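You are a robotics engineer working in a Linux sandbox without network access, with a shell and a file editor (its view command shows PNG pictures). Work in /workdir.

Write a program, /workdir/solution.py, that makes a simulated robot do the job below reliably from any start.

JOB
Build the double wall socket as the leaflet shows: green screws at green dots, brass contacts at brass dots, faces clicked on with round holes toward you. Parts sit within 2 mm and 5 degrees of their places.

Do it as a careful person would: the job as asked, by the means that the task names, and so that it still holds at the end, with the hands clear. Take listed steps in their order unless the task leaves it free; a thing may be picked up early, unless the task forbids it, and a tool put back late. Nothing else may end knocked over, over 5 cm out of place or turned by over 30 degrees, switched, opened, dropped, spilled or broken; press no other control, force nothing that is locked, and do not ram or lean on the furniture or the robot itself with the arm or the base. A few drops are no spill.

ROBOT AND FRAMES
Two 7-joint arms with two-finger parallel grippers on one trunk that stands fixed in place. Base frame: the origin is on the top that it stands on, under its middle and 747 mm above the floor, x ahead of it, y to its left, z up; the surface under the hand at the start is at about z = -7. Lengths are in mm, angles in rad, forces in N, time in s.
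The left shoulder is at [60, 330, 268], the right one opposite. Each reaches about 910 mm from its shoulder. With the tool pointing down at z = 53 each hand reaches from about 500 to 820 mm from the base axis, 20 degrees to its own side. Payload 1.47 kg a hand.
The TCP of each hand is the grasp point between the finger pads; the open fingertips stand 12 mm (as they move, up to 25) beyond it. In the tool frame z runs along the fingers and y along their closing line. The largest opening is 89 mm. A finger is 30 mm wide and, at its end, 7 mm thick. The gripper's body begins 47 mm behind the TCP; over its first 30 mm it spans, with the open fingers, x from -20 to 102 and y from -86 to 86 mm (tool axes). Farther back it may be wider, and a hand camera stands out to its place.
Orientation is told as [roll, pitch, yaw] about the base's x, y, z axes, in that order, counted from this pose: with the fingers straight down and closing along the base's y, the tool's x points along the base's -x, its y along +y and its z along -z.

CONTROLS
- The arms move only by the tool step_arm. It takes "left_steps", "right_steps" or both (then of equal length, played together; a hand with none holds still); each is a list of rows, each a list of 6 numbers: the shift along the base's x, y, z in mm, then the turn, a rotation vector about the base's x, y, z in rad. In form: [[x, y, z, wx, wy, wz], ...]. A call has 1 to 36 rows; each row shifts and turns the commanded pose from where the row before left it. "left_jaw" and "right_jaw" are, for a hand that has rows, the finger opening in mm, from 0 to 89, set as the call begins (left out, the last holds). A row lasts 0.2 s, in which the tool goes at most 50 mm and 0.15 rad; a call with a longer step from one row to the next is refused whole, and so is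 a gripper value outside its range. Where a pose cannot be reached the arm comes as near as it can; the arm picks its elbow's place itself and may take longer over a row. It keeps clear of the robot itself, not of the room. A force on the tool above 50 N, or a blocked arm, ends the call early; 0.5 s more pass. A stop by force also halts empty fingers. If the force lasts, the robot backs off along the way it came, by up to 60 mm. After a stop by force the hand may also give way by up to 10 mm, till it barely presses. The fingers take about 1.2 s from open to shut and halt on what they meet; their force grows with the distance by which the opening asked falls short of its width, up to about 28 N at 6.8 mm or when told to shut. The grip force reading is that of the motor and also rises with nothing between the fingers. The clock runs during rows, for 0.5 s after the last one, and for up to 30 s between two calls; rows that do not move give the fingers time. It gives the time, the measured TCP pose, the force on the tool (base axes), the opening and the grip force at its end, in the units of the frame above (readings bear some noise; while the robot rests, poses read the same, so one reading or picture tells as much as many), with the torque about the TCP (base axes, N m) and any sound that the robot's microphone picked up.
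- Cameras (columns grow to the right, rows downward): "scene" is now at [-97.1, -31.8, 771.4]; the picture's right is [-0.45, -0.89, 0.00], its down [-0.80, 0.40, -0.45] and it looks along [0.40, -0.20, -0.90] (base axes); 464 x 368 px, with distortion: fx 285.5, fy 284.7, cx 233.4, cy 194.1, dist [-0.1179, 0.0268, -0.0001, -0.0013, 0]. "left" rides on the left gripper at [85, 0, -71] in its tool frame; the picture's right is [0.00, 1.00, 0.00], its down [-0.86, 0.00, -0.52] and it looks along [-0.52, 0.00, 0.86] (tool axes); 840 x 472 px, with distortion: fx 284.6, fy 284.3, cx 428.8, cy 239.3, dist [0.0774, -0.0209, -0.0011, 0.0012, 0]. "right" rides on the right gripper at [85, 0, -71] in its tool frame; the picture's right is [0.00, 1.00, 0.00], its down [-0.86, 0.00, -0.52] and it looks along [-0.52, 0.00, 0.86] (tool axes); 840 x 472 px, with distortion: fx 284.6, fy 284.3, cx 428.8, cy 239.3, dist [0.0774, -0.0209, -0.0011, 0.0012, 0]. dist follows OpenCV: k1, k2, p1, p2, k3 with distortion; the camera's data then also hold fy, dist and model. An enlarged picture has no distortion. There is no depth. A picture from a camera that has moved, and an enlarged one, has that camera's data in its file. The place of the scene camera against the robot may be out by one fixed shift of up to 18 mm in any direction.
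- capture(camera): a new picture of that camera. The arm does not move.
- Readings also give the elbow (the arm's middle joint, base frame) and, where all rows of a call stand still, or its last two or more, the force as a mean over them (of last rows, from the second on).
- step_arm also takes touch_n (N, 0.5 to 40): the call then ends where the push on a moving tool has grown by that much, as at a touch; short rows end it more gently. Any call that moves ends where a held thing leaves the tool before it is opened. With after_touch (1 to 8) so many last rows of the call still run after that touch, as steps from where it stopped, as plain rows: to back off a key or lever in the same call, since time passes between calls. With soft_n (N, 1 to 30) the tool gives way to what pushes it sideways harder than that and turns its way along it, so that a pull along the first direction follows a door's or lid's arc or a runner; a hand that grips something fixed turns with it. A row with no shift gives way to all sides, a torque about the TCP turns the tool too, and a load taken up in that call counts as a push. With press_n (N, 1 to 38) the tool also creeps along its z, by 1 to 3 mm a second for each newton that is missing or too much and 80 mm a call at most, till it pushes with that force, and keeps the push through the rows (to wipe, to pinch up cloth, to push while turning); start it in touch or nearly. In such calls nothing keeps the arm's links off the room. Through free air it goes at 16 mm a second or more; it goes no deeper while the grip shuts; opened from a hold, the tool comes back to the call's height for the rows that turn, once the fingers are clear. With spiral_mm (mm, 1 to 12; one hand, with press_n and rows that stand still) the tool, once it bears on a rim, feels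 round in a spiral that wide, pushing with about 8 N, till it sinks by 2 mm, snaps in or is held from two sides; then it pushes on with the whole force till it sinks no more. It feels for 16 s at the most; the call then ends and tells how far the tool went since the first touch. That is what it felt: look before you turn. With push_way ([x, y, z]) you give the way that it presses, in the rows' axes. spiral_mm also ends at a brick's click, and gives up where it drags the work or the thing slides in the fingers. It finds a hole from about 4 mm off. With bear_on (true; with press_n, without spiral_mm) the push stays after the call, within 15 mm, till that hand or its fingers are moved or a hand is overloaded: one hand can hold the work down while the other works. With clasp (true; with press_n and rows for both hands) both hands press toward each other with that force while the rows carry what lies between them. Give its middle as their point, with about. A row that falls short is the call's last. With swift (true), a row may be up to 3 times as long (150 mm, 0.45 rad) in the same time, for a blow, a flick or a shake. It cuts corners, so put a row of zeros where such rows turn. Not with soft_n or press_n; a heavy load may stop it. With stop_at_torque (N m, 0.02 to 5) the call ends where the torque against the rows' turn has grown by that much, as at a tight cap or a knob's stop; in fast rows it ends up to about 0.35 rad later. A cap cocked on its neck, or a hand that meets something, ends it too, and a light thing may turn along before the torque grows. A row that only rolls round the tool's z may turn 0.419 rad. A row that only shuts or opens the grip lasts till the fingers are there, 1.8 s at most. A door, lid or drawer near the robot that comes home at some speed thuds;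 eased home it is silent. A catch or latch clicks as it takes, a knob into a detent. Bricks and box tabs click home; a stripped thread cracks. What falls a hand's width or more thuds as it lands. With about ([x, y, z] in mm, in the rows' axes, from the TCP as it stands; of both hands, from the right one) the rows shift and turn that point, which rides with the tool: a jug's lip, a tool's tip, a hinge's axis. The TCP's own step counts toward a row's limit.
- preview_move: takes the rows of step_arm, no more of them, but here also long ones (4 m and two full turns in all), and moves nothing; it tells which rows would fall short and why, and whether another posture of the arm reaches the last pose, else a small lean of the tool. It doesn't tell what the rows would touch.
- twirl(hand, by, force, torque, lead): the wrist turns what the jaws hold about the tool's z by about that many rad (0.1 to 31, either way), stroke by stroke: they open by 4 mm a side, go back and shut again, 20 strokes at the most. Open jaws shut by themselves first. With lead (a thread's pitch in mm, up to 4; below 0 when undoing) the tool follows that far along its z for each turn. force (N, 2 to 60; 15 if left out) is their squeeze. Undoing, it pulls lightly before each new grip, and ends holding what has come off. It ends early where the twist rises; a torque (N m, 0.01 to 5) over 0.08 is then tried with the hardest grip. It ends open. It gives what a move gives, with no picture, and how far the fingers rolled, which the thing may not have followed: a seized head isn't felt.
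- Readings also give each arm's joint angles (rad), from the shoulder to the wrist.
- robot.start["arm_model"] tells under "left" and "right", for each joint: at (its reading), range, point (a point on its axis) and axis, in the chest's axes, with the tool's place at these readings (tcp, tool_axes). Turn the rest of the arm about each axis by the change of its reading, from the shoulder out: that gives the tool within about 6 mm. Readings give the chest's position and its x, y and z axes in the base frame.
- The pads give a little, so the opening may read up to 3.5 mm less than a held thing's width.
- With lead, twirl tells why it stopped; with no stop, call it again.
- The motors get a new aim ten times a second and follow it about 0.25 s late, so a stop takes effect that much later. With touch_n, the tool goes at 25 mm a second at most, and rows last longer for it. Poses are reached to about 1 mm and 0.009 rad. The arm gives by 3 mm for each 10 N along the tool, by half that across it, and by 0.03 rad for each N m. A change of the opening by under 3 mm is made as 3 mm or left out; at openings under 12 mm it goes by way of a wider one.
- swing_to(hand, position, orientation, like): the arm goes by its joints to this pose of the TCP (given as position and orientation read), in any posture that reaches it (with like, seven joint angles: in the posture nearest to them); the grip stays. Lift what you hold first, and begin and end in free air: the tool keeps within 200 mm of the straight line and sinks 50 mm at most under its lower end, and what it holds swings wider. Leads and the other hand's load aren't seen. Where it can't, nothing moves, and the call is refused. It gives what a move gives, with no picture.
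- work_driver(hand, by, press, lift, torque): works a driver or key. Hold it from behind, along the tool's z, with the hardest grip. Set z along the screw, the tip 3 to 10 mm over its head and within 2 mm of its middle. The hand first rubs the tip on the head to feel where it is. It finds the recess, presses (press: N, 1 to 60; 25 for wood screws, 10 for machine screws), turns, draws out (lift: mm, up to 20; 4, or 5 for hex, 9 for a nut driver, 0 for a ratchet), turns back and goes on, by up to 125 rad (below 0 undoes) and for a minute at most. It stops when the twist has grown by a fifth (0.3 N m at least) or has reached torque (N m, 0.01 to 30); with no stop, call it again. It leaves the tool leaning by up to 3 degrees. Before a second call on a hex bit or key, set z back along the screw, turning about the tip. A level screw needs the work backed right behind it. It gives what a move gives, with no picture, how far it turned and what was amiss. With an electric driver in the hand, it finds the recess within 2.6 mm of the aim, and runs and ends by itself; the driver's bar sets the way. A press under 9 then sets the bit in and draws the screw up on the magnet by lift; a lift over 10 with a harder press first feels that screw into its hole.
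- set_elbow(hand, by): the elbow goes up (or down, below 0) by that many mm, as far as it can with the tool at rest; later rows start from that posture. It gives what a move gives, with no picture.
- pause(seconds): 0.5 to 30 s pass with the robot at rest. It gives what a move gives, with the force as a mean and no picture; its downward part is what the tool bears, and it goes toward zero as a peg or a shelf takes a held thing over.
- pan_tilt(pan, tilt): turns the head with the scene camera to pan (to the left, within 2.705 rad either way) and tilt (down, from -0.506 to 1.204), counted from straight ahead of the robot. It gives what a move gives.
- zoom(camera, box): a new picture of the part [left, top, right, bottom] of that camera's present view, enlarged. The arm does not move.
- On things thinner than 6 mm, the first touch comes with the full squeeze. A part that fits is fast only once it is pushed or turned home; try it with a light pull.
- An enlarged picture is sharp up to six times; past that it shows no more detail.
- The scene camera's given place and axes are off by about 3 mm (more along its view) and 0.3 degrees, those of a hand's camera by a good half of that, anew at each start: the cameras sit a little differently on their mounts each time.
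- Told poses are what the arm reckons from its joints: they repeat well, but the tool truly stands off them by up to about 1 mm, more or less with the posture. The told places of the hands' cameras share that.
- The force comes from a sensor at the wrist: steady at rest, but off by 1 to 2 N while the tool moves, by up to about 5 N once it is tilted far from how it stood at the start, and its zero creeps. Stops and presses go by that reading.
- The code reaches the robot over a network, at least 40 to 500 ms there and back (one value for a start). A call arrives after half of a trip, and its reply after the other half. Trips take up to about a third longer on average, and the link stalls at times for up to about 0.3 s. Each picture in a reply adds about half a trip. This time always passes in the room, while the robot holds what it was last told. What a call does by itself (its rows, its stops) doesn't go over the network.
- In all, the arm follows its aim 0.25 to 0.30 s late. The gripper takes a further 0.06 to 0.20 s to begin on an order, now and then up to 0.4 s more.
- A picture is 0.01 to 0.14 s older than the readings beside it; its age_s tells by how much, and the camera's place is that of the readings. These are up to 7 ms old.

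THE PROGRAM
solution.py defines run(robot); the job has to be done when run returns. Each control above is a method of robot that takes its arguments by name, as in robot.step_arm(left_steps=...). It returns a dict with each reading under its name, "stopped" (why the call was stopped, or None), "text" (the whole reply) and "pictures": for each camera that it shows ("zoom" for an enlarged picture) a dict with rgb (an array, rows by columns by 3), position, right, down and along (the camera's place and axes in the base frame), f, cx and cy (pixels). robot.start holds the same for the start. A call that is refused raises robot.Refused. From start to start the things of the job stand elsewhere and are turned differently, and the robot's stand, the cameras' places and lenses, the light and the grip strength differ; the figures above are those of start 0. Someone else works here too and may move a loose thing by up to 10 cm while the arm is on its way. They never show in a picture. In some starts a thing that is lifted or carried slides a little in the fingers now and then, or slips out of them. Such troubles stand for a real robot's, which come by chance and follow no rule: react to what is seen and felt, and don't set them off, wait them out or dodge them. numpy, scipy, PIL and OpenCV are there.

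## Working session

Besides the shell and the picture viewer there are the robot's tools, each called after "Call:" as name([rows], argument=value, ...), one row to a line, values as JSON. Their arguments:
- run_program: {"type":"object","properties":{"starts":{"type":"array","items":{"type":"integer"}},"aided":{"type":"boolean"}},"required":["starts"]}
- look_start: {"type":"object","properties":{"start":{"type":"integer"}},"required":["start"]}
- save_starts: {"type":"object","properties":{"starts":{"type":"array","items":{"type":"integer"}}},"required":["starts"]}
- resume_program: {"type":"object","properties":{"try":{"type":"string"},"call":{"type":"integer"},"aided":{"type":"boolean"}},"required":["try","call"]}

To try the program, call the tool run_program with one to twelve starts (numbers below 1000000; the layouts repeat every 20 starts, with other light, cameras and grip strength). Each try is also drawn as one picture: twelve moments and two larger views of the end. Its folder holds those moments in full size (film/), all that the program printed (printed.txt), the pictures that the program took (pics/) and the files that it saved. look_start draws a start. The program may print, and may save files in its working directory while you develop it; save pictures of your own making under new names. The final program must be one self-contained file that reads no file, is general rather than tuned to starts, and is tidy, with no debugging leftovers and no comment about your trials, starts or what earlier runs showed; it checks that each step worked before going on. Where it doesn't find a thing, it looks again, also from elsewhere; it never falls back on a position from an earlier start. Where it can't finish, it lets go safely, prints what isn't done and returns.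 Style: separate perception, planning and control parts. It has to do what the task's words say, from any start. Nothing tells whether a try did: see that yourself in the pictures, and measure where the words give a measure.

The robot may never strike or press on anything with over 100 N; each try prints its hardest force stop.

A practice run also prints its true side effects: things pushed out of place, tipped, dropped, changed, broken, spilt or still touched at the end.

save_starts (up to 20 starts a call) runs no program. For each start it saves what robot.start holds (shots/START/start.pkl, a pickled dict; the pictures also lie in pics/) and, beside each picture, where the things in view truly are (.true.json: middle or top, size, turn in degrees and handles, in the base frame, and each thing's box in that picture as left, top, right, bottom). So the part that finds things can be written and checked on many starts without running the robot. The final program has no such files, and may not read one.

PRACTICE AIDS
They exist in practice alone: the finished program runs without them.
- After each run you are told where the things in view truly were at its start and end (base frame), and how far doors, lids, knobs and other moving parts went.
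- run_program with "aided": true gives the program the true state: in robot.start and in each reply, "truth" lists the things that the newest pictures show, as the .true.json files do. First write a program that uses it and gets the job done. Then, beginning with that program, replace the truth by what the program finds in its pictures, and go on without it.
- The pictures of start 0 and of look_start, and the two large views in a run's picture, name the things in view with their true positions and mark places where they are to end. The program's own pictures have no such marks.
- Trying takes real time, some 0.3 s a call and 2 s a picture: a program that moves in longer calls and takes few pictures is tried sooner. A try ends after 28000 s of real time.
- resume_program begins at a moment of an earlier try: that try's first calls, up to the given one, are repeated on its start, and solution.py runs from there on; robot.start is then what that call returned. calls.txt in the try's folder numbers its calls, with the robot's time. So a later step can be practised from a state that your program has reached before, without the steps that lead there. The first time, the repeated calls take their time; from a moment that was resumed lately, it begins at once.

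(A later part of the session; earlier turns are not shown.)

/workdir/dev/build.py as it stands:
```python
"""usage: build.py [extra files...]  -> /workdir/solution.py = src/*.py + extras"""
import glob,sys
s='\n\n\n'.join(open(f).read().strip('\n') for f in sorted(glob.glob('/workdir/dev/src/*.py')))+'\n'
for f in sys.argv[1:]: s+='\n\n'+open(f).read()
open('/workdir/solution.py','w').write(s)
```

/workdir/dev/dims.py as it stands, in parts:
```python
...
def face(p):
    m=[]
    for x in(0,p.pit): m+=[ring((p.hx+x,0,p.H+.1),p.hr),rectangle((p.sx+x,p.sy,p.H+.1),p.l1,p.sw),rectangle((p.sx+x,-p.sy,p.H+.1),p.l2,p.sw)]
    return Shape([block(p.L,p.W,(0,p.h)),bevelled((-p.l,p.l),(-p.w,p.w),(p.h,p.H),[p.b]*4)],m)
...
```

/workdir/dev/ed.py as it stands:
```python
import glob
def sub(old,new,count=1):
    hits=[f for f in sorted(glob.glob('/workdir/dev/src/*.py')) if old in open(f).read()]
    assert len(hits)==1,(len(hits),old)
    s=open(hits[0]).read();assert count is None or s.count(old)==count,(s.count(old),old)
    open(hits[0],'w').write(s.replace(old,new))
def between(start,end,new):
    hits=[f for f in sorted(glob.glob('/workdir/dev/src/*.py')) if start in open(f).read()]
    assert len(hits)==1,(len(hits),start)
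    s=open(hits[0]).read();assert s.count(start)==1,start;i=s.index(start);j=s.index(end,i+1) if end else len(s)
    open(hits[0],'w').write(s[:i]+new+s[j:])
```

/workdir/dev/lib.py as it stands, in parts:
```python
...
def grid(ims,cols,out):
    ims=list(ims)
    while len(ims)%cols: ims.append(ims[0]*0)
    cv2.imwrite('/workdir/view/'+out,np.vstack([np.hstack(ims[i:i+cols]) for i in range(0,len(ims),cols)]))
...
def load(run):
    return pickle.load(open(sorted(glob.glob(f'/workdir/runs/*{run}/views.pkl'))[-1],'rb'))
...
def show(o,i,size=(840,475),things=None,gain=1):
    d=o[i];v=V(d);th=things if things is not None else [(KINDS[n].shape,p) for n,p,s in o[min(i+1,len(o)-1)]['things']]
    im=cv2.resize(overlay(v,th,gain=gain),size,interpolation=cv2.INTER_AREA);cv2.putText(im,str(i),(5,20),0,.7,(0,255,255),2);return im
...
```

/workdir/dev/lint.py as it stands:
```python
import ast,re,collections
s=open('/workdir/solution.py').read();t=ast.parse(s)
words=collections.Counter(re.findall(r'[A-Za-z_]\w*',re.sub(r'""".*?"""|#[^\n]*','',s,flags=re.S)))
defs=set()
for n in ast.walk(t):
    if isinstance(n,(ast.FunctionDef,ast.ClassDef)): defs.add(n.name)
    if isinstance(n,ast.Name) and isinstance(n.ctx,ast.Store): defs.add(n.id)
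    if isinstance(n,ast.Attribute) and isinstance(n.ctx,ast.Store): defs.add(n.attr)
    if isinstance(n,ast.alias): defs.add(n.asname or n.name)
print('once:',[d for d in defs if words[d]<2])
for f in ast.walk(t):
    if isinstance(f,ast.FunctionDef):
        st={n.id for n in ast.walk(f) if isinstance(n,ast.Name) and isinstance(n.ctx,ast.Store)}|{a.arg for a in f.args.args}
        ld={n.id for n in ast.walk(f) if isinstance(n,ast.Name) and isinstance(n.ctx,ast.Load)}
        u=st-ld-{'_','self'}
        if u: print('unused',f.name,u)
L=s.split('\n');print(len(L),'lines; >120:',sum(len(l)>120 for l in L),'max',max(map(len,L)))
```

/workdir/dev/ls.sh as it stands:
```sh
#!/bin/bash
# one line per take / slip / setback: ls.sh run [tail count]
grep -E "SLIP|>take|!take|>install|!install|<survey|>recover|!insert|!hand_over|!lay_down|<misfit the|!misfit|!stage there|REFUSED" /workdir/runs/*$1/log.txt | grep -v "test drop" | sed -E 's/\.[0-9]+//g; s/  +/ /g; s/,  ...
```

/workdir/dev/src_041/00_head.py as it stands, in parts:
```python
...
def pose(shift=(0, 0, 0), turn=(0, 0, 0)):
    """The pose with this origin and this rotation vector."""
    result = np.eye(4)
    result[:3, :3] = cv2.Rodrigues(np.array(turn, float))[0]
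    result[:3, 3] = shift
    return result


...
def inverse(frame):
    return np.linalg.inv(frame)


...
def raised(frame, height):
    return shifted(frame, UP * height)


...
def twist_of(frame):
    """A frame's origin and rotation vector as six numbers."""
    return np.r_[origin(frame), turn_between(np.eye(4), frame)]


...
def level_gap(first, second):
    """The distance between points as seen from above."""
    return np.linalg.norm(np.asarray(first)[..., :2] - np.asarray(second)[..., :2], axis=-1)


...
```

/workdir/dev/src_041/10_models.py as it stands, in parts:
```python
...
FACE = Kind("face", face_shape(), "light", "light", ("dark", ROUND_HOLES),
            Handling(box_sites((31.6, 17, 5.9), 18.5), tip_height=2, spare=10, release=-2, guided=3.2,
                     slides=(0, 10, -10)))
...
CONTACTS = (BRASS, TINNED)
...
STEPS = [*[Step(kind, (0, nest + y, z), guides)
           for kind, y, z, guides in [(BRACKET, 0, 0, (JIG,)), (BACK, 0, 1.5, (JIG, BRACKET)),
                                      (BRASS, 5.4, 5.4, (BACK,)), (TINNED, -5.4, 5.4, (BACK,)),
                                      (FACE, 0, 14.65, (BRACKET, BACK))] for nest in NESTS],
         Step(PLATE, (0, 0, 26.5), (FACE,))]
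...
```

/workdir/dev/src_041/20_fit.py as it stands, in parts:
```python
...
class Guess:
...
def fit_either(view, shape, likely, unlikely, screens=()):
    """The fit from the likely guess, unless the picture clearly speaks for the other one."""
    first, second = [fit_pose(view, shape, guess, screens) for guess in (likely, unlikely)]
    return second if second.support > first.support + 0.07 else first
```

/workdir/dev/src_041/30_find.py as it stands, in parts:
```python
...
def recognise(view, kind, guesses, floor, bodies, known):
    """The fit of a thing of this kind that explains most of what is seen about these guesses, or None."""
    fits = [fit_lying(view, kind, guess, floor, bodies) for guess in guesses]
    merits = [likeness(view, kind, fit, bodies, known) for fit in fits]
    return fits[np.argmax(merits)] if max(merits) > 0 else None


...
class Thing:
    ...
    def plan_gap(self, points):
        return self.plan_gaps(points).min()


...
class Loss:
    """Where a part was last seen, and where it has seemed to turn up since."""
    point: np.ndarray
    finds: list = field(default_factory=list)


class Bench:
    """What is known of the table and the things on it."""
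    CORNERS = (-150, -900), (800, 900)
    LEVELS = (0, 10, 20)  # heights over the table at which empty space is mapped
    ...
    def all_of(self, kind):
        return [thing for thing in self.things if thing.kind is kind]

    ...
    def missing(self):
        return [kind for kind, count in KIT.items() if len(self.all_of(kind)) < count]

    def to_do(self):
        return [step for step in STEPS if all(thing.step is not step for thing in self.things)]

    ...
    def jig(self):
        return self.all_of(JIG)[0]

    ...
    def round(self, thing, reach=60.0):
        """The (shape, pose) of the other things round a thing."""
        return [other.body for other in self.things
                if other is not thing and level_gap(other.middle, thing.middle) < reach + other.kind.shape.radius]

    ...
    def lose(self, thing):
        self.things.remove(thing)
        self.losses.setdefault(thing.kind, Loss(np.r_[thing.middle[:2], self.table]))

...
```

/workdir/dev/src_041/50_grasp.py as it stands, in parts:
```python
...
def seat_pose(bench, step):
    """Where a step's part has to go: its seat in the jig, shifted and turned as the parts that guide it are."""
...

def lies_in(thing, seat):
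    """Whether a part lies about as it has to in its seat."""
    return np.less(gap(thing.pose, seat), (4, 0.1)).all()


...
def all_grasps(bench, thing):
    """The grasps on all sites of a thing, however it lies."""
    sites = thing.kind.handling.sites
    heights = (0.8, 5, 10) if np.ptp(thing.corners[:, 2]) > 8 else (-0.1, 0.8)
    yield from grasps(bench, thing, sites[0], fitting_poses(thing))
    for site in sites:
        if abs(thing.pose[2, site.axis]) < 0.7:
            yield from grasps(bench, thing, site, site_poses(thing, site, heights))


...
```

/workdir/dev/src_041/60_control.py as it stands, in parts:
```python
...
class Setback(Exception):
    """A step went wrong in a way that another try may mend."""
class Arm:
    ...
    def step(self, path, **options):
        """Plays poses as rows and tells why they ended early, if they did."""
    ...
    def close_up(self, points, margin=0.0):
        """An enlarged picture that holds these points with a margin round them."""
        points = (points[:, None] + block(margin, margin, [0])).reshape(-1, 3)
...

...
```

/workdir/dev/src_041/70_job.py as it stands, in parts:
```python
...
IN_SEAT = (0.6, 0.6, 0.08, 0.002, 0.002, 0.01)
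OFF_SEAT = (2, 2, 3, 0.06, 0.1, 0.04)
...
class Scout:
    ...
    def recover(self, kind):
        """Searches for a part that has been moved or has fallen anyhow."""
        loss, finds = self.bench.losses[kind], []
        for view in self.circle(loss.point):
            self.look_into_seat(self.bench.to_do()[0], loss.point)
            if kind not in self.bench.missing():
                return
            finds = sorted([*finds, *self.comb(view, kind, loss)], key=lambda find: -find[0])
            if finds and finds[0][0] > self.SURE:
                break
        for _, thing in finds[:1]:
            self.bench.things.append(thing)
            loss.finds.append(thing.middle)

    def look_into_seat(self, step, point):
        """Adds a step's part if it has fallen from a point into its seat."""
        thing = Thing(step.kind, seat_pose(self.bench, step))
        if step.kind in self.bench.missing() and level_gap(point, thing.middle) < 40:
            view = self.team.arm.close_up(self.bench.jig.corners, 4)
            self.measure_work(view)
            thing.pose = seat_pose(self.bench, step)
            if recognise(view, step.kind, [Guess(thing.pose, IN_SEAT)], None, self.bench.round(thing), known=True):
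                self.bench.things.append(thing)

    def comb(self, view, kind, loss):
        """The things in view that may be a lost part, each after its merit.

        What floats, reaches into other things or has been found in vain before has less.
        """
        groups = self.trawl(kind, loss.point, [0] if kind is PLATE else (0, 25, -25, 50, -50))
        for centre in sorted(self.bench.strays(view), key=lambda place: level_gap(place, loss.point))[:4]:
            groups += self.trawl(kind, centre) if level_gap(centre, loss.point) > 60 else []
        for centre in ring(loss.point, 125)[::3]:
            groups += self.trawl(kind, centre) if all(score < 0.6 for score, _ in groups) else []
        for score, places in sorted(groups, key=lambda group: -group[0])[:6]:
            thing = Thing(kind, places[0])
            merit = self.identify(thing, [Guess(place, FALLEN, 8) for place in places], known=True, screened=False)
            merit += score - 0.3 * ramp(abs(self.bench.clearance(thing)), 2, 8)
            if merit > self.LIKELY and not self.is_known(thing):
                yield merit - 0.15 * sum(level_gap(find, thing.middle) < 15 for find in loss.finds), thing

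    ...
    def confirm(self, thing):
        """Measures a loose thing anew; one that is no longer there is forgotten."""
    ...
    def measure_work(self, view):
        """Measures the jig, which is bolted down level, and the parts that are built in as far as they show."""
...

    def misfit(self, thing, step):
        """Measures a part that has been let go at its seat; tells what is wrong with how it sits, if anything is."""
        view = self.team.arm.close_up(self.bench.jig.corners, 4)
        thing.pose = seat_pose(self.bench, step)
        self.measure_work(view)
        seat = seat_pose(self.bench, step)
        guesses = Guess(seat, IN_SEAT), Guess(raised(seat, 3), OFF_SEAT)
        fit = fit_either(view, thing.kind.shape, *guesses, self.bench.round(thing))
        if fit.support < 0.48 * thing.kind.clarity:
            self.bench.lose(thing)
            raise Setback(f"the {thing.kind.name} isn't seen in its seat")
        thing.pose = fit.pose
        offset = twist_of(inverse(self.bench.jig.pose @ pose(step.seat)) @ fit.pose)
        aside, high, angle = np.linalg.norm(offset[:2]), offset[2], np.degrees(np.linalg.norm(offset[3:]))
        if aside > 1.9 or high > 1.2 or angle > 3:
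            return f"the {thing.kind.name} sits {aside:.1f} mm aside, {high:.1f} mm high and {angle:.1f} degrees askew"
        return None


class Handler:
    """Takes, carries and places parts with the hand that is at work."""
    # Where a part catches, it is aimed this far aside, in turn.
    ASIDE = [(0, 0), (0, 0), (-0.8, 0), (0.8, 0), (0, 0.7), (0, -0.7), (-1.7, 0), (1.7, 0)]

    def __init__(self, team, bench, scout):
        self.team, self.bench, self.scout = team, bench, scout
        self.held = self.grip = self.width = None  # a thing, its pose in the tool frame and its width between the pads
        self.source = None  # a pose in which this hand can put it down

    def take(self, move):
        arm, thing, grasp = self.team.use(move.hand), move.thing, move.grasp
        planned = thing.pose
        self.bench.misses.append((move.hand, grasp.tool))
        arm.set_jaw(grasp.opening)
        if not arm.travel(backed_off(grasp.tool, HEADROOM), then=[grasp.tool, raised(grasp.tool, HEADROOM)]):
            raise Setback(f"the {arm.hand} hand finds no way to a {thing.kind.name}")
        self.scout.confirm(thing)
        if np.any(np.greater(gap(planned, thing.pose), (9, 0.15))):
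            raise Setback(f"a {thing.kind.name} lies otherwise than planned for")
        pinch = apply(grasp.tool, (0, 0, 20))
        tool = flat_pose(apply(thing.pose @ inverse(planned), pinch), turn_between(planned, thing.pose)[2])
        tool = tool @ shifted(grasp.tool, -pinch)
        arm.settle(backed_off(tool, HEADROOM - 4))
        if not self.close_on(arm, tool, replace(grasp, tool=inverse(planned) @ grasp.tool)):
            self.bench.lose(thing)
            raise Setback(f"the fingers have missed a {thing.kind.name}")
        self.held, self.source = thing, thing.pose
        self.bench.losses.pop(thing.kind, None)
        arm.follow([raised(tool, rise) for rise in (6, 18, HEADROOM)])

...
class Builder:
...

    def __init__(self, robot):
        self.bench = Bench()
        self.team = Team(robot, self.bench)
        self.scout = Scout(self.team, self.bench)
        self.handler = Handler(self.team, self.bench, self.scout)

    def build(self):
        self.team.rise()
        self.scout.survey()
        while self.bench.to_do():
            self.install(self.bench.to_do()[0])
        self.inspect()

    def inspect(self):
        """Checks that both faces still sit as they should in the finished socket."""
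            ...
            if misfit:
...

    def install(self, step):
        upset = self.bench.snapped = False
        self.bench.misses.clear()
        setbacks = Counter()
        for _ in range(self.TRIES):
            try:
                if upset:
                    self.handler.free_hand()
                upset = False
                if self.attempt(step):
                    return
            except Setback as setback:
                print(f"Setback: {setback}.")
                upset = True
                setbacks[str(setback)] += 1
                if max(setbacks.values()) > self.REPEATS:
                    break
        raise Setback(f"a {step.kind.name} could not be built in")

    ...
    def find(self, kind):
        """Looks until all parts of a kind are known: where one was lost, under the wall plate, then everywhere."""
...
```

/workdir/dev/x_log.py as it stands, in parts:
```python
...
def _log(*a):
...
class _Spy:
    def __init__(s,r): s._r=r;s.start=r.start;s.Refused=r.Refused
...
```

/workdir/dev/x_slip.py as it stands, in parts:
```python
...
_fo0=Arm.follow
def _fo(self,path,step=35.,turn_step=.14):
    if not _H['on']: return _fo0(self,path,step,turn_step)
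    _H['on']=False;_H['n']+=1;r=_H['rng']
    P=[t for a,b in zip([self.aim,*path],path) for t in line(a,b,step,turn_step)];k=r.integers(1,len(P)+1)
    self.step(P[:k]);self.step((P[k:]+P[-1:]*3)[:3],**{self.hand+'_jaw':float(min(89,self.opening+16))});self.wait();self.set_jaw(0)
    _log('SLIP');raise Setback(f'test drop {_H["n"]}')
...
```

```bash
cd /workdir/dev; export OMP_NUM_THREADS=1 OPENBLAS_NUM_THREADS=1; for s in 122 123 124; do grep "<recover" /workdir/runs/041_start$s/log.txt | grep brass | tail -n 12 | head -7| sed -E 's/\.[0-9]+//g; s/  */ /g' | cut -c1-130;echo; done; cat > t2.py <<'E'
from lib import *
ims=[]
for r,I in (('122',(130,167)),('123',(94,95)),('124',(181,182))):
    o=load('041_start'+r)
    ims+=[show(o,i,(640,360),things=[]) for i in I]
grid(ims,2,'a.png')
E
python3 t2.py; grep -h "held thing left" /workdir/runs/0{20,29,32,35,39}_*/log.txt | grep STOP | sed -E 's/.*row ([0-9]+).*/\1/' | sort -n | tr '\n' ' '
```

```text
 508 1123 v167 <recover None brass contact@[289, -35, 3, 9, -0, 168]
 562 1267 v211 <recover None brass contact@[291, -35, 2, 9, -0, 167]
 608 1371 v248 <recover None brass contact@[291, -35, 2, 9, 0, 167]
 652 1456 v285 <recover None brass contact@[282, -28, 30, -43, -71, 33]
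 705 1607 v318 <recover None brass contact@[190, -17, 17, 62, -43, -2]
 770 1761 v360 <recover None brass contact@[291, -36, 3, 9, -0, 168]
 822 1876 v402 <recover None brass contact@[276, -27, 34, 14, 17, 173]

 353 626 v94 <recover None brass contact@[305, -139, 3, 1, -0, 11] brass contact@[290, 50, 10, -29, 0, -165]
 412 774 v130 <recover None brass contact@[305, -139, 3, 1, -0, 11] brass contact@[289, 50, 11, -29, -0, -165]
 482 921 v167 <recover None brass contact@[305, -139, 3, 1, -0, 11] brass contact@[289, 50, 11, -29, -0, -165]
 522 1005 v198 <recover None brass contact@[305, -139, 3, 1, -0, 11] brass contact@[289, 50, 11, 29, 0, 14]
 563 1074 v230 <recover None brass contact@[305, -139, 3, 1, -0, 11] brass contact@[289, 50, 11, 29, 0, 14]
 605 1166 v263 <recover None brass contact@[305, -139, 3, 1, -0, 11] brass contact@[291, 35, 33, 97, -5, 10]
 660 1275 v300 <recover None brass contact@[305, -139, 3, 1, -0, 11] brass contact@[408, 70, 18, 173, 8, 75]

 305 482 v127 <recover None brass contact@[315, 158, 3, -0, -0, -16]
 387 648 v181 <recover None brass contact@[372, 256, 26, 21, 0, 165]
 458 793 v233 <recover None brass contact@[366, 267, 47, 159, 7, -16]
 542 988 v287 <recover None brass contact@[575, 260, 12, 131, 6, 72]
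 602 1096 v338 <recover None brass contact@[379, 313, 27, 9, -2, -16]
 679 1242 v392 <recover None brass contact@[385, 305, 44, 142, -2, 166]
 754 1396 v444 <recover None brass contact@[379, 246, 49, -147, 52, 12]

1 1 4 4 4 4 4 4 4 5 5 6 6 6 7 7 7 7 8 8 9 10 11 11 12 13 13 16 16 18 18 22 26 
```

View /workdir/view/a.png

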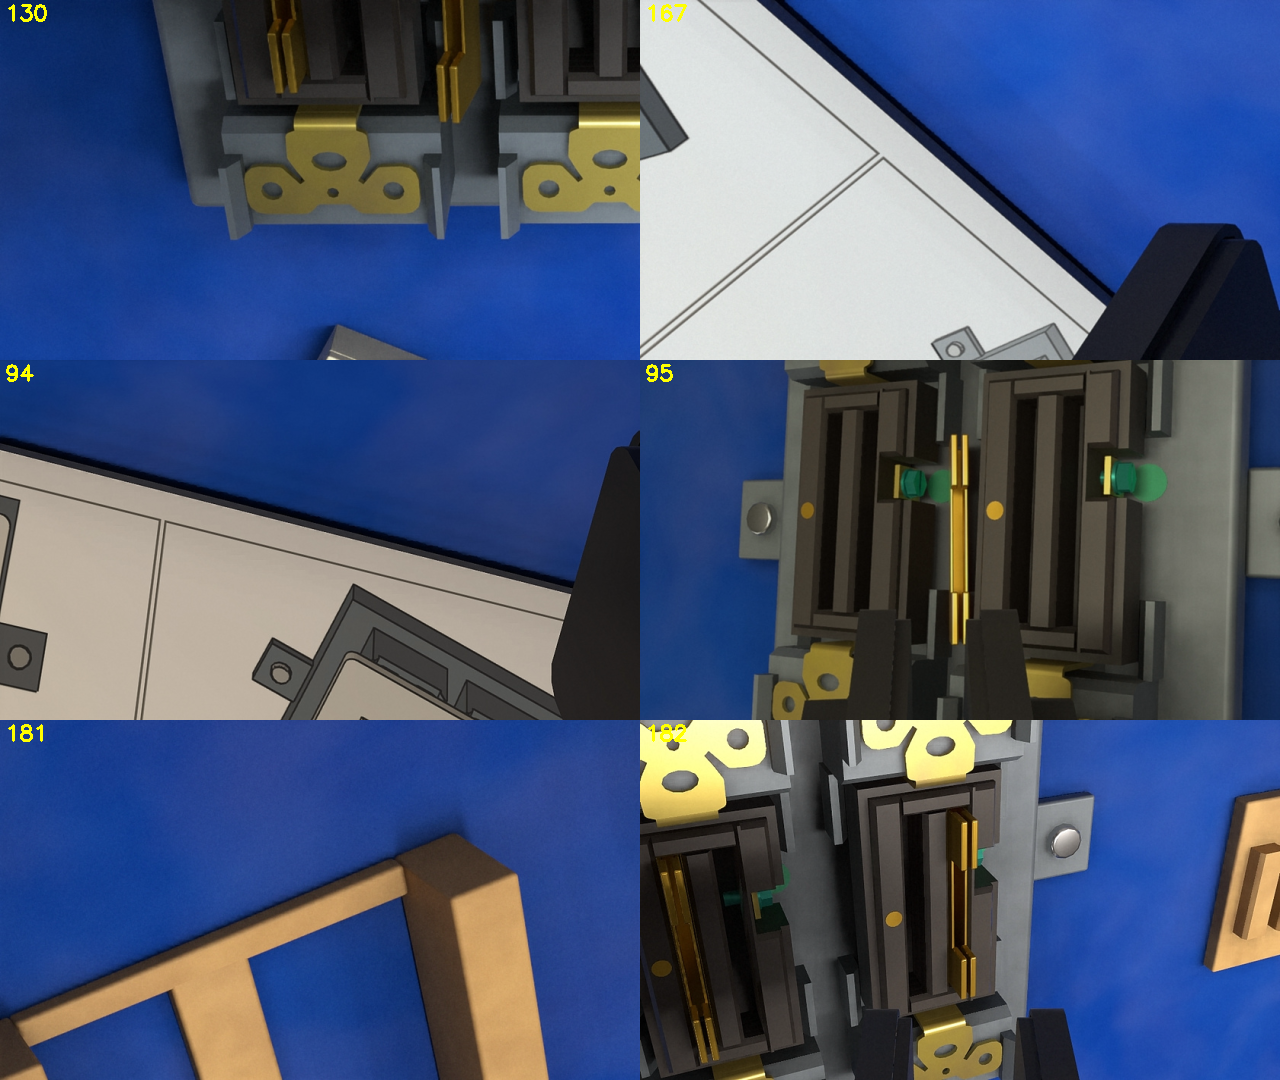

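```bash
cd /workdir/dev; export OMP_NUM_THREADS=1 OPENBLAS_NUM_THREADS=1; cat > e.py <<'E'
from ed import *
sub('''            self.look_into_seat(self.bench.to_do()[0], loss.point)
            if kind not in self.bench.missing():
                return
            finds = sorted([*finds, *self.comb(view, kind, loss)], key=lambda find: -find[0])
            if finds and finds[0][0] > self.SURE:
                break
''','''            finds += [*self.look_into_seats(kind, loss)] or self.comb(view, kind, loss)
            finds.sort(key=lambda find: -find[0])
            if finds and finds[0][0] > self.SURE:
                break
''')
between('''    def look_into_seat(self''','''    def comb(''','''    def look_into_seats(self, kind, loss):
        """A lost part as it is seen in the free seats that it may have fallen into, each time after its merit."""
        if self.bench.jig.plan_gap(loss.point) < 10:
            view = self.team.arm.close_up(self.bench.jig.corners, 4)
            self.measure_work(view)
            for thing in [Thing(kind, seat) for seat in free_seats(self.bench, kind)]:
                fit = recognise(view, kind, [Guess(thing.pose, IN_SEAT)], None, self.bench.round(thing), known=True)
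                if fit and loss.count(thing, 4) < 2:
                    yield self.SURE + fit.support, thing

''')
sub('''merit - 0.15 * sum(level_gap(find, thing.middle) < 15 for find in loss.finds), thing''','''merit - 0.15 * loss.count(thing, 15), thing''')
sub('''    finds: list = field(default_factory=list)
''','''    finds: list = field(default_factory=list)

    def count(self, thing, reach):
        """How often it has seemed to turn up this near to a thing."""
        return sum(level_gap(find, thing.middle) < reach for find in self.finds)
''')
sub('''def lies_in(thing, seat):''','''def free_seats(bench, kind):
    """The empty seats that a part of this kind fits into at present."""
    steps = itertools.takewhile(lambda step: step.kind.shape is kind.shape, bench.to_do())
    return [seat_pose(bench, step) for step in steps]


def lies_in(thing, seat):''')
sub('''        self.scout.confirm(thing)
''','''        if thing.kind not in CONTACTS or not any(lies_in(thing, seat) for seat in free_seats(self.bench, thing.kind)):
            self.scout.confirm(thing)
''')
sub("heights = (0.8, 5, 10) if","heights = (0.8, 5, 10, 12.5) if")
between('''    def misfit(self, thing, step):''','''

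class Handler''','''    def measure_seated(self, thing, step):
        """Measures a part that has been let go at its seat; one that isn't there is forgotten."""
        view = self.team.arm.close_up(self.bench.jig.corners, 4)
        thing.pose = seat_pose(self.bench, step)
        self.measure_work(view)
        seat = seat_pose(self.bench, step)
        guesses = Guess(seat, IN_SEAT), Guess(raised(seat, 3), OFF_SEAT)
        fit = fit_either(view, thing.kind.shape, *guesses, self.bench.round(thing))
        if fit.support < 0.48 * thing.kind.clarity:
            self.bench.lose(thing)
            raise Setback(f"the {thing.kind.name} isn't seen in its seat")
        thing.pose = fit.pose

    def misfit(self, thing, step):
        """Tells what is wrong with how a part sits in its seat, if anything is."""
        self.measure_seated(thing, step)
        offset = twist_of(inverse(self.bench.jig.pose @ pose(step.seat)) @ thing.pose)
        aside, high, angle = np.linalg.norm(offset[:2]), offset[2], np.degrees(np.linalg.norm(offset[3:]))
        if aside > 1.9 or high > 1.2 or angle > 3:
            return f"the {thing.kind.name} sits {aside:.1f} mm aside, {high:.1f} mm high and {angle:.1f} degrees askew"
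        return None
''')
between('''        self.inspect()
''','''    def install(''','''        for face in self.bench.all_of(FACE):  # both have to show in the wall plate
            self.scout.measure_seated(face, face.step)

''')
sub('''    def __init__(self, robot):
        self.bench = Bench()
''','''    def __init__(self, robot):
        self.robot, self.bench = robot, Bench()
''')
sub('''            except Setback as setback:
''','''            except (Setback, self.robot.Refused) as setback:
''')
E
python3 e.py; grep "fit face" /workdir/runs/041_start12{0,1,5,6}/log.txt | awk -F: '{a[$1]=a[$1] "\n" $2} END{for(k in a) print a[k]}' >/dev/null; for s in 0 1 5 6; do tac /workdir/runs/041_start12$s/log.txt | sed '/<secure/q' | grep "fit face" | sed -E 's/.* (s[0-9.]+ n[0-9]+).*/\1/' | tr '\n' ';'; echo; done
sed -i 's/self.step(P\[:k\]);self.step(/self.step(P[:k]) or self.step(/' x_slip.py
cat > x_wrong.py <<'E'
# ---- harness: puts contacts into wrong slots (development only)
_in0=Handler.insert;_done=set()
def _in(self,step):
    i=STEPS.index(step)
    if i in _done or i not in (2,4,5,6): return _in0(self,step)
    _done.add(i);th=self.held
    _in0(self,replace(step,seat=STEPS[{2:3,4:7,5:6,6:7}[i]].seat));self.bench.lose(th);_log('SLIP');raise Setback(f'test {i}')
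Handler.insert=_in
E
python3 build.py; python3 lint.py; python3 build.py x_log.py x_wrong.py
```

```text
s0.72 n240;s0.68 n245;s0.68 n245;s0.62 n290;1094 2326.3 v331 >misfit face@[269.9, -207.75, 17.46, -0.01, -0.03, -10.49] face(0, -26.0, 14.65);s0.71 n290;s0.64 n290;s0.67 n245;s0.64 n290;1093 2326.3 v330 >misfit face@[279.64, -157.11, 17.42, 0.0, -0.01, -10.4] face(0, 26.0, 14.65);
s0.66 n279;s0.60 n283;s0.60 n283;s0.55 n277; 748 1533.6 v175 >misfit face@[248.24, 5.29, 22.37, 0.02, -0.05, -4.01] face(0, -26.0, 14.65);s0.61 n274;s0.57 n278;s0.61 n283;s0.57 n278; 747 1533.6 v174 >misfit face@[251.69, 56.75, 22.45, 0.0, -0.01, -3.51] face(0, 26.0, 14.65);
s0.77 n290;s0.60 n290;s0.73 n254;s0.60 n290; 871 1980.8 v262 >misfit face@[267.17, 69.85, 16.82, 0.0, -0.13, 4.23] face(0, 26.0, 14.65);
s0.65 n290;s0.57 n290;s0.57 n290;s0.56 n278;1010 2025.9 v489 >misfit face@[326.08, -117.45, 18.51, -0.01, -0.14, 3.27] face(0, -26.0, 14.65);s0.64 n263;s0.58 n278;s0.62 n255;s0.58 n278;1009 2025.9 v488 >misfit face@[323.47, -65.74, 18.52, -0.02, -0.18, 2.92] face(0, 26.0, 14.65);
once: ['run']
unused note_surroundings {'empty'}
2258 lines; >120: 0 max 120
```

Call:
run_program(starts=[124,127], aided=true)

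```text
start 124: the program ran to its end; ended at 1842 s after 982 calls; force stops 0; side effects: none; picture: runs/042_start124/film.png
truly, at the start (base frame, mm): socket bracket middle [467.0, 386.0, 7.0], turned -14.0 degrees; socket back middle [494.0, 260.0, 5.0], turned -87.0 degrees; brass contact middle [308.0, 145.0, 12.0], turned -14.0 degrees; tinned contact middle [293.0, 87.0, 12.0], turned -14.0 degrees; socket bracket middle [353.0, 449.0, 7.0], turned 143.0 degrees; socket back middle [606.0, 521.0, 5.0], turned 79.0 degrees; brass contact middle [301.0, 116.0, 12.0], turned -14.0 degrees; tinned contact middle [286.0, 58.0, 12.0], turned -14.0 degrees; wall plate middle [189.0, -48.0, 11.0], turned 125.0 degrees; socket face middle [252.0, -58.0, 6.0], turned 89.0 degrees; leaflet middle [667.0, 210.0, 129.0], turned -101.0 degrees; zinc bracket middle [410.0, -185.0, 7.0], turned 0.0 degrees; zinc bracket middle [290.0, -170.0, 7.0], turned 68.0 degrees; zinc bracket middle [211.0, -155.0, 7.0], turned -98.0 degrees; zinc bracket middle [392.0, -274.0, 7.0], turned 174.0 degrees
truly, at the end (base frame, mm): socket bracket middle [369.0, 263.0, 19.0], turned -14.0 degrees; socket back middle [369.0, 263.0, 18.0], turned -15.0 degrees; brass contact middle [384.0, 319.0, 23.0], turned -14.0 degrees; tinned contact middle [368.0, 258.0, 23.0], turned -15.0 degrees; socket bracket middle [382.0, 313.0, 19.0], turned -15.0 degrees; socket back middle [382.0, 313.0, 18.0], turned -15.0 degrees; brass contact middle [371.0, 268.0, 23.0], turned -14.0 degrees; tinned contact middle [381.0, 308.0, 23.0], turned -15.0 degrees; wall plate middle [375.0, 288.0, 38.0], turned 75.0 degrees; socket face middle [382.0, 313.0, 33.0], turned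 -15.0 degrees; socket face middle [369.0, 263.0, 33.0], turned -15.0 degrees; zinc bracket middle [133.0, -785.0, 7.0], turned -112.0 degrees; bare zinc bracket middle [260.0, -751.0, 7.0], turned 157.0 degrees; zinc bracket middle [285.0, -674.0, 7.0], turned -24.0 degrees; zinc bracket middle [295.0, -594.0, 7.0], turned 160.0 degrees
Setback: stopped in row 5 (left hand): the held thing left the tool; the commanded pose is now the measured one.
Setback: there is no way to take a back.
Setback: test 4.
Setback: stopped in row 4 (right hand): the held thing left the tool; the commanded pose is now the measured one.
Setback: test 5.
Setback: the fingers have missed a brass contact.
Setback: test 6.
Setback: the fingers have missed a tinned contact.
Setback: stopped in row 4 (left hand): the held thing left the tool; the commanded pose is now the measured one.
Setback: there is no way to take a tinned contact.
Setback: a tinned contact is no longer where it was.
Setback: stopped in row 10 (left hand): the held thing left the tool; the commanded pose is now the measured one.
Setback: a face is no longer where it was.
Setback: the right hand finds no way to a face.
Setback: the right hand finds no way to a face.
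Setback: stopped in row 35 (left hand): the held thing left the tool; the commanded pose is now the measured one.
Setback: there is no way to take a face.
The double wall socket is built.
calls 982 views 398 real 1752 cpu 535

start 127: the program ran to its end; ended at 2127 s after 909 calls; force stops 0; side effects: none; picture: runs/042_start127/film.png
truly, at the start (base frame, mm): socket bracket middle [229.0, 111.0, 4.0], turned 25.0 degrees; socket back middle [445.0, -130.0, 2.0], turned 178.0 degrees; brass contact middle [264.0, -180.0, 9.0], turned -8.0 degrees; tinned contact middle [255.0, -239.0, 9.0], turned -8.0 degrees; socket bracket middle [220.0, 190.0, 4.0], turned 173.0 degrees; socket back middle [485.0, 177.0, 2.0], turned 135.0 degrees; brass contact middle [259.0, -210.0, 9.0], turned -8.0 degrees; tinned contact middle [251.0, -269.0, 9.0], turned -8.0 degrees; wall plate middle [275.0, -415.0, 13.0], turned -158.0 degrees; socket face middle [252.0, -336.0, 3.0], turned -20.0 degrees; socket face middle [457.0, -20.0, 3.0], turned -140.0 degrees; zinc bracket middle [344.0, -506.0, 4.0], turned -11.0 degrees; zinc bracket middle [229.0, -468.0, 4.0], turned 57.0 degrees; zinc bracket middle [391.0, -588.0, 4.0], turned 180.0 degrees; leaflet middle [616.0, -102.0, 127.0], turned -100.0 degrees; bare zinc bracket middle [370.0, -665.0, 4.0], turned -5.0 degrees
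truly, at the end (base frame, mm): socket bracket middle [311.0, -57.0, 16.0], turned -8.0 degrees; socket back middle [311.0, -57.0, 16.0], turned -8.0 degrees; brass contact middle [319.0, 0.0, 21.0], turned 171.0 degrees; tinned contact middle [318.0, -11.0, 21.0], turned -9.0 degrees; socket bracket middle [320.0, -6.0, 16.0], turned -8.0 degrees; socket back middle [319.0, -5.0, 16.0], turned -9.0 degrees; brass contact middle [311.0, -51.0, 21.0], turned -8.0 degrees; tinned contact middle [309.0, -62.0, 21.0], turned -8.0 degrees; wall plate middle [315.0, -31.0, 35.0], turned 81.0 degrees; socket face middle [311.0, -57.0, 30.0], turned -9.0 degrees; socket face middle [319.0, -5.0, 30.0], turned -9.0 degrees; zinc bracket middle [353.0, -744.0, 4.0], turned -14.0 degrees; bare zinc bracket middle [370.0, -665.0, 4.0], turned -5.0 degrees
Setback: test 2.
Setback: stopped in row 13 (left hand): the held thing left the tool; the commanded pose is now the measured one.
Setback: a back is no longer where it was.
Setback: test 4.
Setback: test 5.
Setback: the fingers have missed a brass contact.
Setback: the fingers have missed a brass contact.
Setback: the left hand's fingers don't get round a part.
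Setback: the fingers have missed a brass contact.
Setback: the right hand's fingers don't get round a part.
Setback: test 6.
Setback: stopped in row 17 (right hand): the held thing left the tool; the commanded pose is now the measured one.
Setback: a face is no longer where it was.
Setback: a face lies otherwise than planned for.
Setback: a face lies otherwise than planned for.
Setback: a face lies otherwise than planned for.
Setback: a face is no longer where it was.
The double wall socket is built.
calls 909 views 312 real 1821 cpu 503
```

```bash
cd /workdir/dev; for s in 124 127; do W=140 ./ls.sh 042_start$s | sed -n '/install brass(0,31/,/install tinned(0,-31/p'; echo; done
```

```text
 259 438 v116 >install brass(0,31,5)
 259 438 v116 >take left brass@[300,116,3,0,0,-14] tool[300,116,38,-0,-0,165] w4 o16 c-0 ->[383,319,14,-0,-0,-14]
 277 469 v119 SLIP
 279 472 v119 >recover brass [367 257 -2]
 285 476 v122 >take right brass@[368,257,15,-0,-0,-13] tool[368,257,52,-0,0,-13] w4 o8 c1 ->[200,140,-2,0,0,-14]
 303 527 v123 >take left brass@[307,145,2,0,0,-14] tool[307,145,38,-0,-0,165] w4 o16 c-0 ->[383,319,15,-0,-0,-14]
 326 575 v127 >install brass(0,-20,5)
 326 575 v127 >take right brass@[199,139,-2,-0,0,-14] tool[199,140,32,-0,0,-14] w4 o16 c-1 ->[370,268,14,0,-0,-13]
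 338 602 v128 !take stopped in row 4 (right hand): the held thing left the tool; 
 340 606 v128 >recover brass [199 138 -2]
 355 612 v139 >take left brass@[197,138,-0,90,0,-21] tool[186,112,21,-0,64,-111] w48 o60 c3 ->[200,140,-2,0,0,-59]
 377 685 v141 >take right brass@[200,139,-1,0,0,-59] tool[200,139,33,0,0,-59] w4 o16 c-1 ->[370,268,14,0,-0,-13]
 398 738 v143 SLIP
 399 739 v143 >recover brass [381 308 -3. ]
 407 746 v147 >take left brass@[380,308,14,-0,0,-14] tool[381,308,54,0,-15,165] w4 o8 c0 ->[390,420,-3,0,0,75]
 419 783 v147 !take the fingers have missed a brass
 421 786 v147 >recover brass [381 308 -3. ]
 428 790 v151 >take left brass@[379,309,14,0,-0,-14] tool[376,297,50,0,15,-104] w48 o52 c2 ->[380,490,-2,0,0,30]
 442 826 v152 >take left brass@[380,489,-2,-0,0,30] tool[380,489,32,0,-0,-149] w4 o16 c-1 ->[370,268,14,0,-0,-13]
 459 858 v155 >install tinned(0,20,5)
 459 858 v155 >take left tinned@[285,58,2,0,0,-14] tool[285,58,39,-0,-0,165] w4 o16 c-0 ->[379,309,14,-0,-0,-14]
 477 889 v158 SLIP
 479 892 v158 >recover tinned [368 257 -2]
 487 897 v163 >take right tinned@[368,257,15,-0,-0,-14] tool[370,257,54,0,-15,165] w4 o8 c1 ->[200,140,-2,0,0,-14]
 499 932 v163 !take the fingers have missed a tinned
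 501 935 v163 >recover tinned [368 257 -2]
 509 940 v168 >take left tinned@[369,257,14,-0,-0,-14] tool[366,245,50,0,15,-104] w48 o52 c2 ->[370,490,-2,0,0,30]
 522 975 v168 !take stopped in row 4 (left hand): the held thing left the tool; 
 523 977 v168 >recover tinned [368 258. -2]
 586 1054 v222 !stage there is no way to take a tinned
 587 1089 v222 >recover tinned [368 258. -2]
 649 1166 v276 >take left tinned@[389,282,53,156,42,-30] tool[390,286,66,16,0,165] w4 o16 c5 RELAY48->[440,-120,-2,0,0,-14]
 653 1214 v277 !take a tinned is no longer where it was
 654 1216 v277 >recover tinned [368 258. -2]
 663 1221 v282 >take right tinned@[367,258,14,-0,-0,-14] tool[365,258,55,0,25,165] w4 o8 c3 ->[320,440,-2,0,0,75]
 682 1277 v283 >take left tinned@[320,440,0,-0,0,75] tool[320,440,36,0,-0,-104] w4 o16 c-1 ->[379,309,14,-0,-0,-14]
 704 1321 v286 >install tinned(0,-31,5)

 275 630 v103 >install brass(0,31,5)
 275 630 v103 >take left brass@[263,-179,0,0,-0,-8] tool[263,-179,35,0,-0,-8] w4 o16 c-0 ->[321,0,12,-0,-0,-8]
 296 683 v106 SLIP
 298 687 v106 >recover brass [310 -62 -6. ]
 305 698 v109 >take right brass@[310,-62,11,-0,0,-8] tool[310,-62,48,0,0,171] w4 o8 c-0 ->[340,100,-5,0,0,81]
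 324 757 v110 >take right brass@[339,100,-5,0,0,-98] tool[339,100,29,0,0,-98] w4 o16 c-1 ->[320,0,11,-0,0,-8]
 341 790 v113 >install brass(0,-20,5)
 341 790 v113 >take left brass@[258,-210,1,-0,-0,-8] tool[258,-210,36,-0,-0,-8] w4 o16 c-0 ->[312,-51,12,0,-0,-8]
 365 852 v116 SLIP
 366 854 v116 >recover brass [319 -10 -6. ]
 375 864 v120 >take right brass@[319,-9,11,0,0,-8] tool[321,-10,51,0,15,-8] w4 o8 c0 ->[340,100,-6,0,0,81]
 388 906 v120 !take the fingers have missed a brass
 390 909 v120 >recover brass [319 -10 -6. ]
 397 914 v124 >take right brass@[320,-9,12,0,-0,-8] tool[316,-9,52,-0,35,171] w4 o8 c2 ->[340,100,-5,0,0,-98]
 405 942 v124 !take the fingers have missed a brass
 407 946 v124 >recover brass [319 -10 -6. ]
 464 1027 v174 >take left brass@[319,-10,13,0,2,-7] tool[329,-11,52,0,35,-7] w4 o16 c2 ->[340,100,-5,0,0,81]
 476 1100 v174 !take the left hand's fingers don't get round a part
 478 1104 v174 >take left brass@[319,-10,13,0,2,-7] tool[306,-8,52,-0,45,172] w4 o8 c3 ->[340,100,-5,0,0,-98]
 486 1130 v174 !take the fingers have missed a brass
 488 1134 v174 >recover brass [319 -10 -6. ]
 545 1220 v224 >take right brass@[318,-10,12,-0,3,-7] tool[343,-13,51,-0,45,-7] w4 o8 c4 ->[320,170,-6,0,0,-8]
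 556 1292 v224 !take the right hand's fingers don't get round a part
 558 1296 v224 >take right brass@[318,-10,12,-0,3,-7] tool[320,-3,52,4,44,85] w48 o55 c5 ->[200,120,-6,0,0,-53]
 574 1354 v225 >take right brass@[200,119,-4,-0,-0,-53] tool[200,120,30,-0,-0,-53] w4 o16 c-1 ->[311,-51,11,-0,0,-8]
 592 1393 v228 >install tinned(0,20,5)
 592 1393 v228 >take left tinned@[255,-240,-0,-0,-0,-8] tool[255,-240,36,0,0,171] w4 o16 c-0 ->[319,-11,11,-0,-0,-8]
 614 1450 v231 SLIP
 616 1454 v231 >recover tinned [309. -63. -6]
 627 1465 v236 >take right tinned@[310,-62,11,-0,-0,-8] tool[308,-62,51,-0,-15,-8] w4 o8 c0 ->[340,100,-6,0,0,-98]
 642 1515 v236 !lay_down stopped in row 17 (right hand): the held thing left the tool; 
 643 1517 v236 >recover tinned [339 99 -6]
 657 1522 v247 >take right tinned@[342,98,-3,-88,-3,-98] tool[350,97,18,1,0,-98] w17 o29 c2 RELAY48->[340,100,-6,0,0,-8]
 691 1614 v251 >take left tinned@[339,100,-5,0,0,-8] tool[339,99,30,0,0,-8] w4 o16 c-1 ->[318,-11,11,-0,-0,-8]
 708 1651 v254 >install tinned(0,-31,5)
```

```bash
cd /workdir/dev; grep -h -B2 "<close_on False" /workdir/runs/042_*/log.txt | grep -v ">feel" | sed -E 's/  +/ /g' | cut -c1-150
```

```text
 417 780.5 v147 <feel None tool [382.6, 308.6, 54.6, -0.4, -15.01, 165.81] off [0.65 0.05 0.55] F [0.5 0. 1.4] o 8.9
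 418 782.0 v147 STOP stopped in row 1 (left hand): the held thing left the tool; the commanded pose is now the measured one
 419 783.4 v147 <close_on False F [ 0.4 -0.9 2. ] o 7.8
--
 497 929.8 v163 <feel None tool [370.4, 257.7, 55.0, -0.23, -14.78, 165.41] off [0.05 0.3 0.05] F [ 0.2 0.7 -0.4] o 9.2
 499 932.5 v163 <close_on False F [-0.1 0.7 -0.8] o 8.1
--
 386 903.1 v120 <feel None tool [321.0, -10.1, 52.2, 0.11, 14.84, -8.71] off [-0.35 0. 0.85] F [-0.7 0.7 2.6] o 9.9
 388 906.1 v120 <close_on False F [ 0.5 -0.1 2.2] o 8.1
--
 403 939.6 v124 <feel None tool [316.4, -8.4, 53.3, 0.0, 35.07, 171.83] off [0.47 0.92 0.24] F [-0.1 0.5 1.1] o 9.3
 405 942.9 v124 <close_on False F [-0.2 0.4 0.4] o 8.1
--
 484 1127.9 v174 <feel None tool [307.3, -7.8, 52.7, 0.17, 44.92, 172.17] off [0.37 0.73 0.54] F [0. 0.7 0.7] o 7.5
 486 1130.9 v174 <close_on False F [0.1 0.7 0.6] o 8.1
```

```bash
cd /workdir/dev; for s in 127 124; do grep -E ">take|!take|<recover|<confirm|!insert|!lay_down|!stage there" /workdir/runs/042_start$s/log.txt | grep -E "face|!" | awk '$1>700' | sed -E 's/\.[0-9]+//g; s/  +/ /g; s/, /,/g; s/the commanded.*//' | cut -c1-150; echo; done
```

```text
 725 1683 v258 >take left face@[456,-19,-6,0,-0,-140] tool[456,-19,20,0,-0,-140] w34 o44 c-1 ->[319,-5,20,-0,0,-8]
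 730 1695 v259 !take a face is no longer where it was
 777 1784 v296 <recover None face@[251,-335,-5,-0,-0,-20] face@[470,36,-5,0,0,-138] face@[517,-66,16,65,8,74]
 777 1784 v296 >take right face@[517,-66,16,65,8,74] tool[503,-58,40,-9,-24,-11] w63 o73 c5 RELAY34->[350,110,-5,0,0,-98]
 786 1858 v297 <confirm None face@[511,-57,17,48,3,75] table -5
 786 1858 v297 !take a face lies otherwise than planned for
 787 1860 v297 >take right face@[511,-57,17,48,3,75] tool[498,-53,43,-3,0,-14] w63 o73 c4 RELAY63->[350,110,-5,0,0,126]
 791 1871 v298 <confirm None face@[510,-58,2,54,1,79] table -5
 791 1871 v298 !take a face lies otherwise than planned for
 793 1875 v298 >take left face@[510,-58,2,54,1,79] tool[495,-54,27,-1,-14,-10] w63 o73 c5 RELAY63->[350,110,-5,0,0,81]
 803 1910 v299 <confirm None face@[510,-53,14,40,4,75] table -5
 803 1910 v299 !take a face lies otherwise than planned for
 804 1912 v299 >take left face@[510,-53,14,40,4,75] tool[495,-47,37,4,14,166] w63 o73 c6 RELAY63->[350,110,-5,0,0,-98]
 809 1929 v300 !take a face is no longer where it was
 810 1932 v300 >take left face@[470,36,-5,0,0,-138] tool[470,36,20,-0,-0,41] w34 o44 c1 ->[319,-5,20,-0,0,-8]
 815 1940 v301 <confirm None face@[470,37,-6,0,0,-138] table -5
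 839 1985 v303 >take left face@[251,-335,-5,-0,-0,-20] tool[251,-334,20,-0,-0,-20] w34 o44 c-0 ->[310,-57,20,0,-0,-8]
 843 1995 v304 <confirm None face@[252,-336,-5,0,-0,-20] table -6

 723 1352 v290 >take left face@[252,-58,-2,-0,0,89] tool[252,-58,23,0,-0,-90] w34 o44 c-1 ->[381,313,23,-0,-0,-14]
 728 1360 v291 <confirm None face@[251,-59,-2,-0,0,89] table -2
 750 1398 v293 >take left face@[193,432,-2,-0,0,-162] tool[192,436,22,-0,35,107] w63 o73 c-0 ->[290,450,-2,0,0,30]
 755 1415 v294 <confirm None face@[192,433,-3,-0,-0,-162] table -2
 761 1428 v294 !lay_down stopped in row 10 (left hand): the held thing left the tool; 
 819 1510 v341 <recover None face@[236,364,-2,-0,0,-114] face@[365,335,44,90,3,165]
 819 1510 v341 >take left face@[365,335,44,90,3,165] tool[370,362,62,3,-24,-105] w63 o73 c2 ->[400,430,-2,0,0,30]
 824 1565 v342 !take a face is no longer where it was
 825 1567 v342 >take right face@[236,364,-2,-0,0,-114] tool[232,355,23,-0,0,-114] w34 o44 c-0 ->[369,262,24,0,-0,-14]
 834 1581 v342 !take the right hand finds no way to a face
 835 1583 v342 >take right face@[236,364,-2,-0,0,-114] tool[232,355,23,0,-0,65] w34 o44 c3 ->[369,262,24,0,-0,-14]
 845 1592 v342 !take the right hand finds no way to a face
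 846 1594 v342 >take left face@[236,364,-2,-0,0,-114] tool[239,363,22,0,25,-24] w63 o73 c1 ->[420,440,-2,0,0,-14]
 855 1625 v343 <confirm None face@[238,363,-3,0,0,-114] table -2
 861 1643 v343 !lay_down stopped in row 35 (left hand): the held thing left the tool; 
 917 1709 v389 <recover None face@[381,438,-2,0,0,28] face@[596,340,24,139,2,-97]
 917 1709 v389 !stage there is no way to take a face
 918 1742 v389 >take left face@[381,438,-2,0,0,28] tool[381,438,23,-0,-0,-151] w34 o44 c0 ->[369,262,24,0,-0,-14]
 922 1748 v390 <confirm None face@[380,437,-2,0,0,28] table -2
```

```bash
cd /workdir/dev; cat > e.py <<'E'
from ed import *
sub('''            finds += [*self.look_into_seats''','''            if kind not in self.bench.missing():
                return
            finds += [*self.look_into_seats''')
E
python3 e.py; sed -n '/def recover/,/def comb/p' src/70_job.py; python3 build.py x_log.py; cp -r src src_043
```

```text
    def recover(self, kind):
        """Searches for a part that has been moved or has fallen anyhow."""
        loss, finds = self.bench.losses[kind], []
        for view in self.circle(loss.point):
            if kind not in self.bench.missing():
                return
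            finds += [*self.look_into_seats(kind, loss)] or self.comb(view, kind, loss)
            finds.sort(key=lambda find: -find[0])
            if finds and finds[0][0] > self.SURE:
                break
        for _, thing in finds[:1]:
            self.bench.things.append(thing)
            loss.finds.append(thing.middle)

    def look_into_seats(self, kind, loss):
        """A lost part as it is seen in the free seats that it may have fallen into, each time after its merit."""
        if self.bench.jig.plan_gap(loss.point) < 10:
            view = self.team.arm.close_up(self.bench.jig.corners, 4)
            self.measure_work(view)
            for thing in [Thing(kind, seat) for seat in free_seats(self.bench, kind)]:
                fit = recognise(view, kind, [Guess(thing.pose, IN_SEAT)], None, self.bench.round(thing), known=True)
                if fit and loss.count(thing, 4) < 2:
                    yield self.SURE + fit.support, thing

    def comb(self, view, kind, loss):
```

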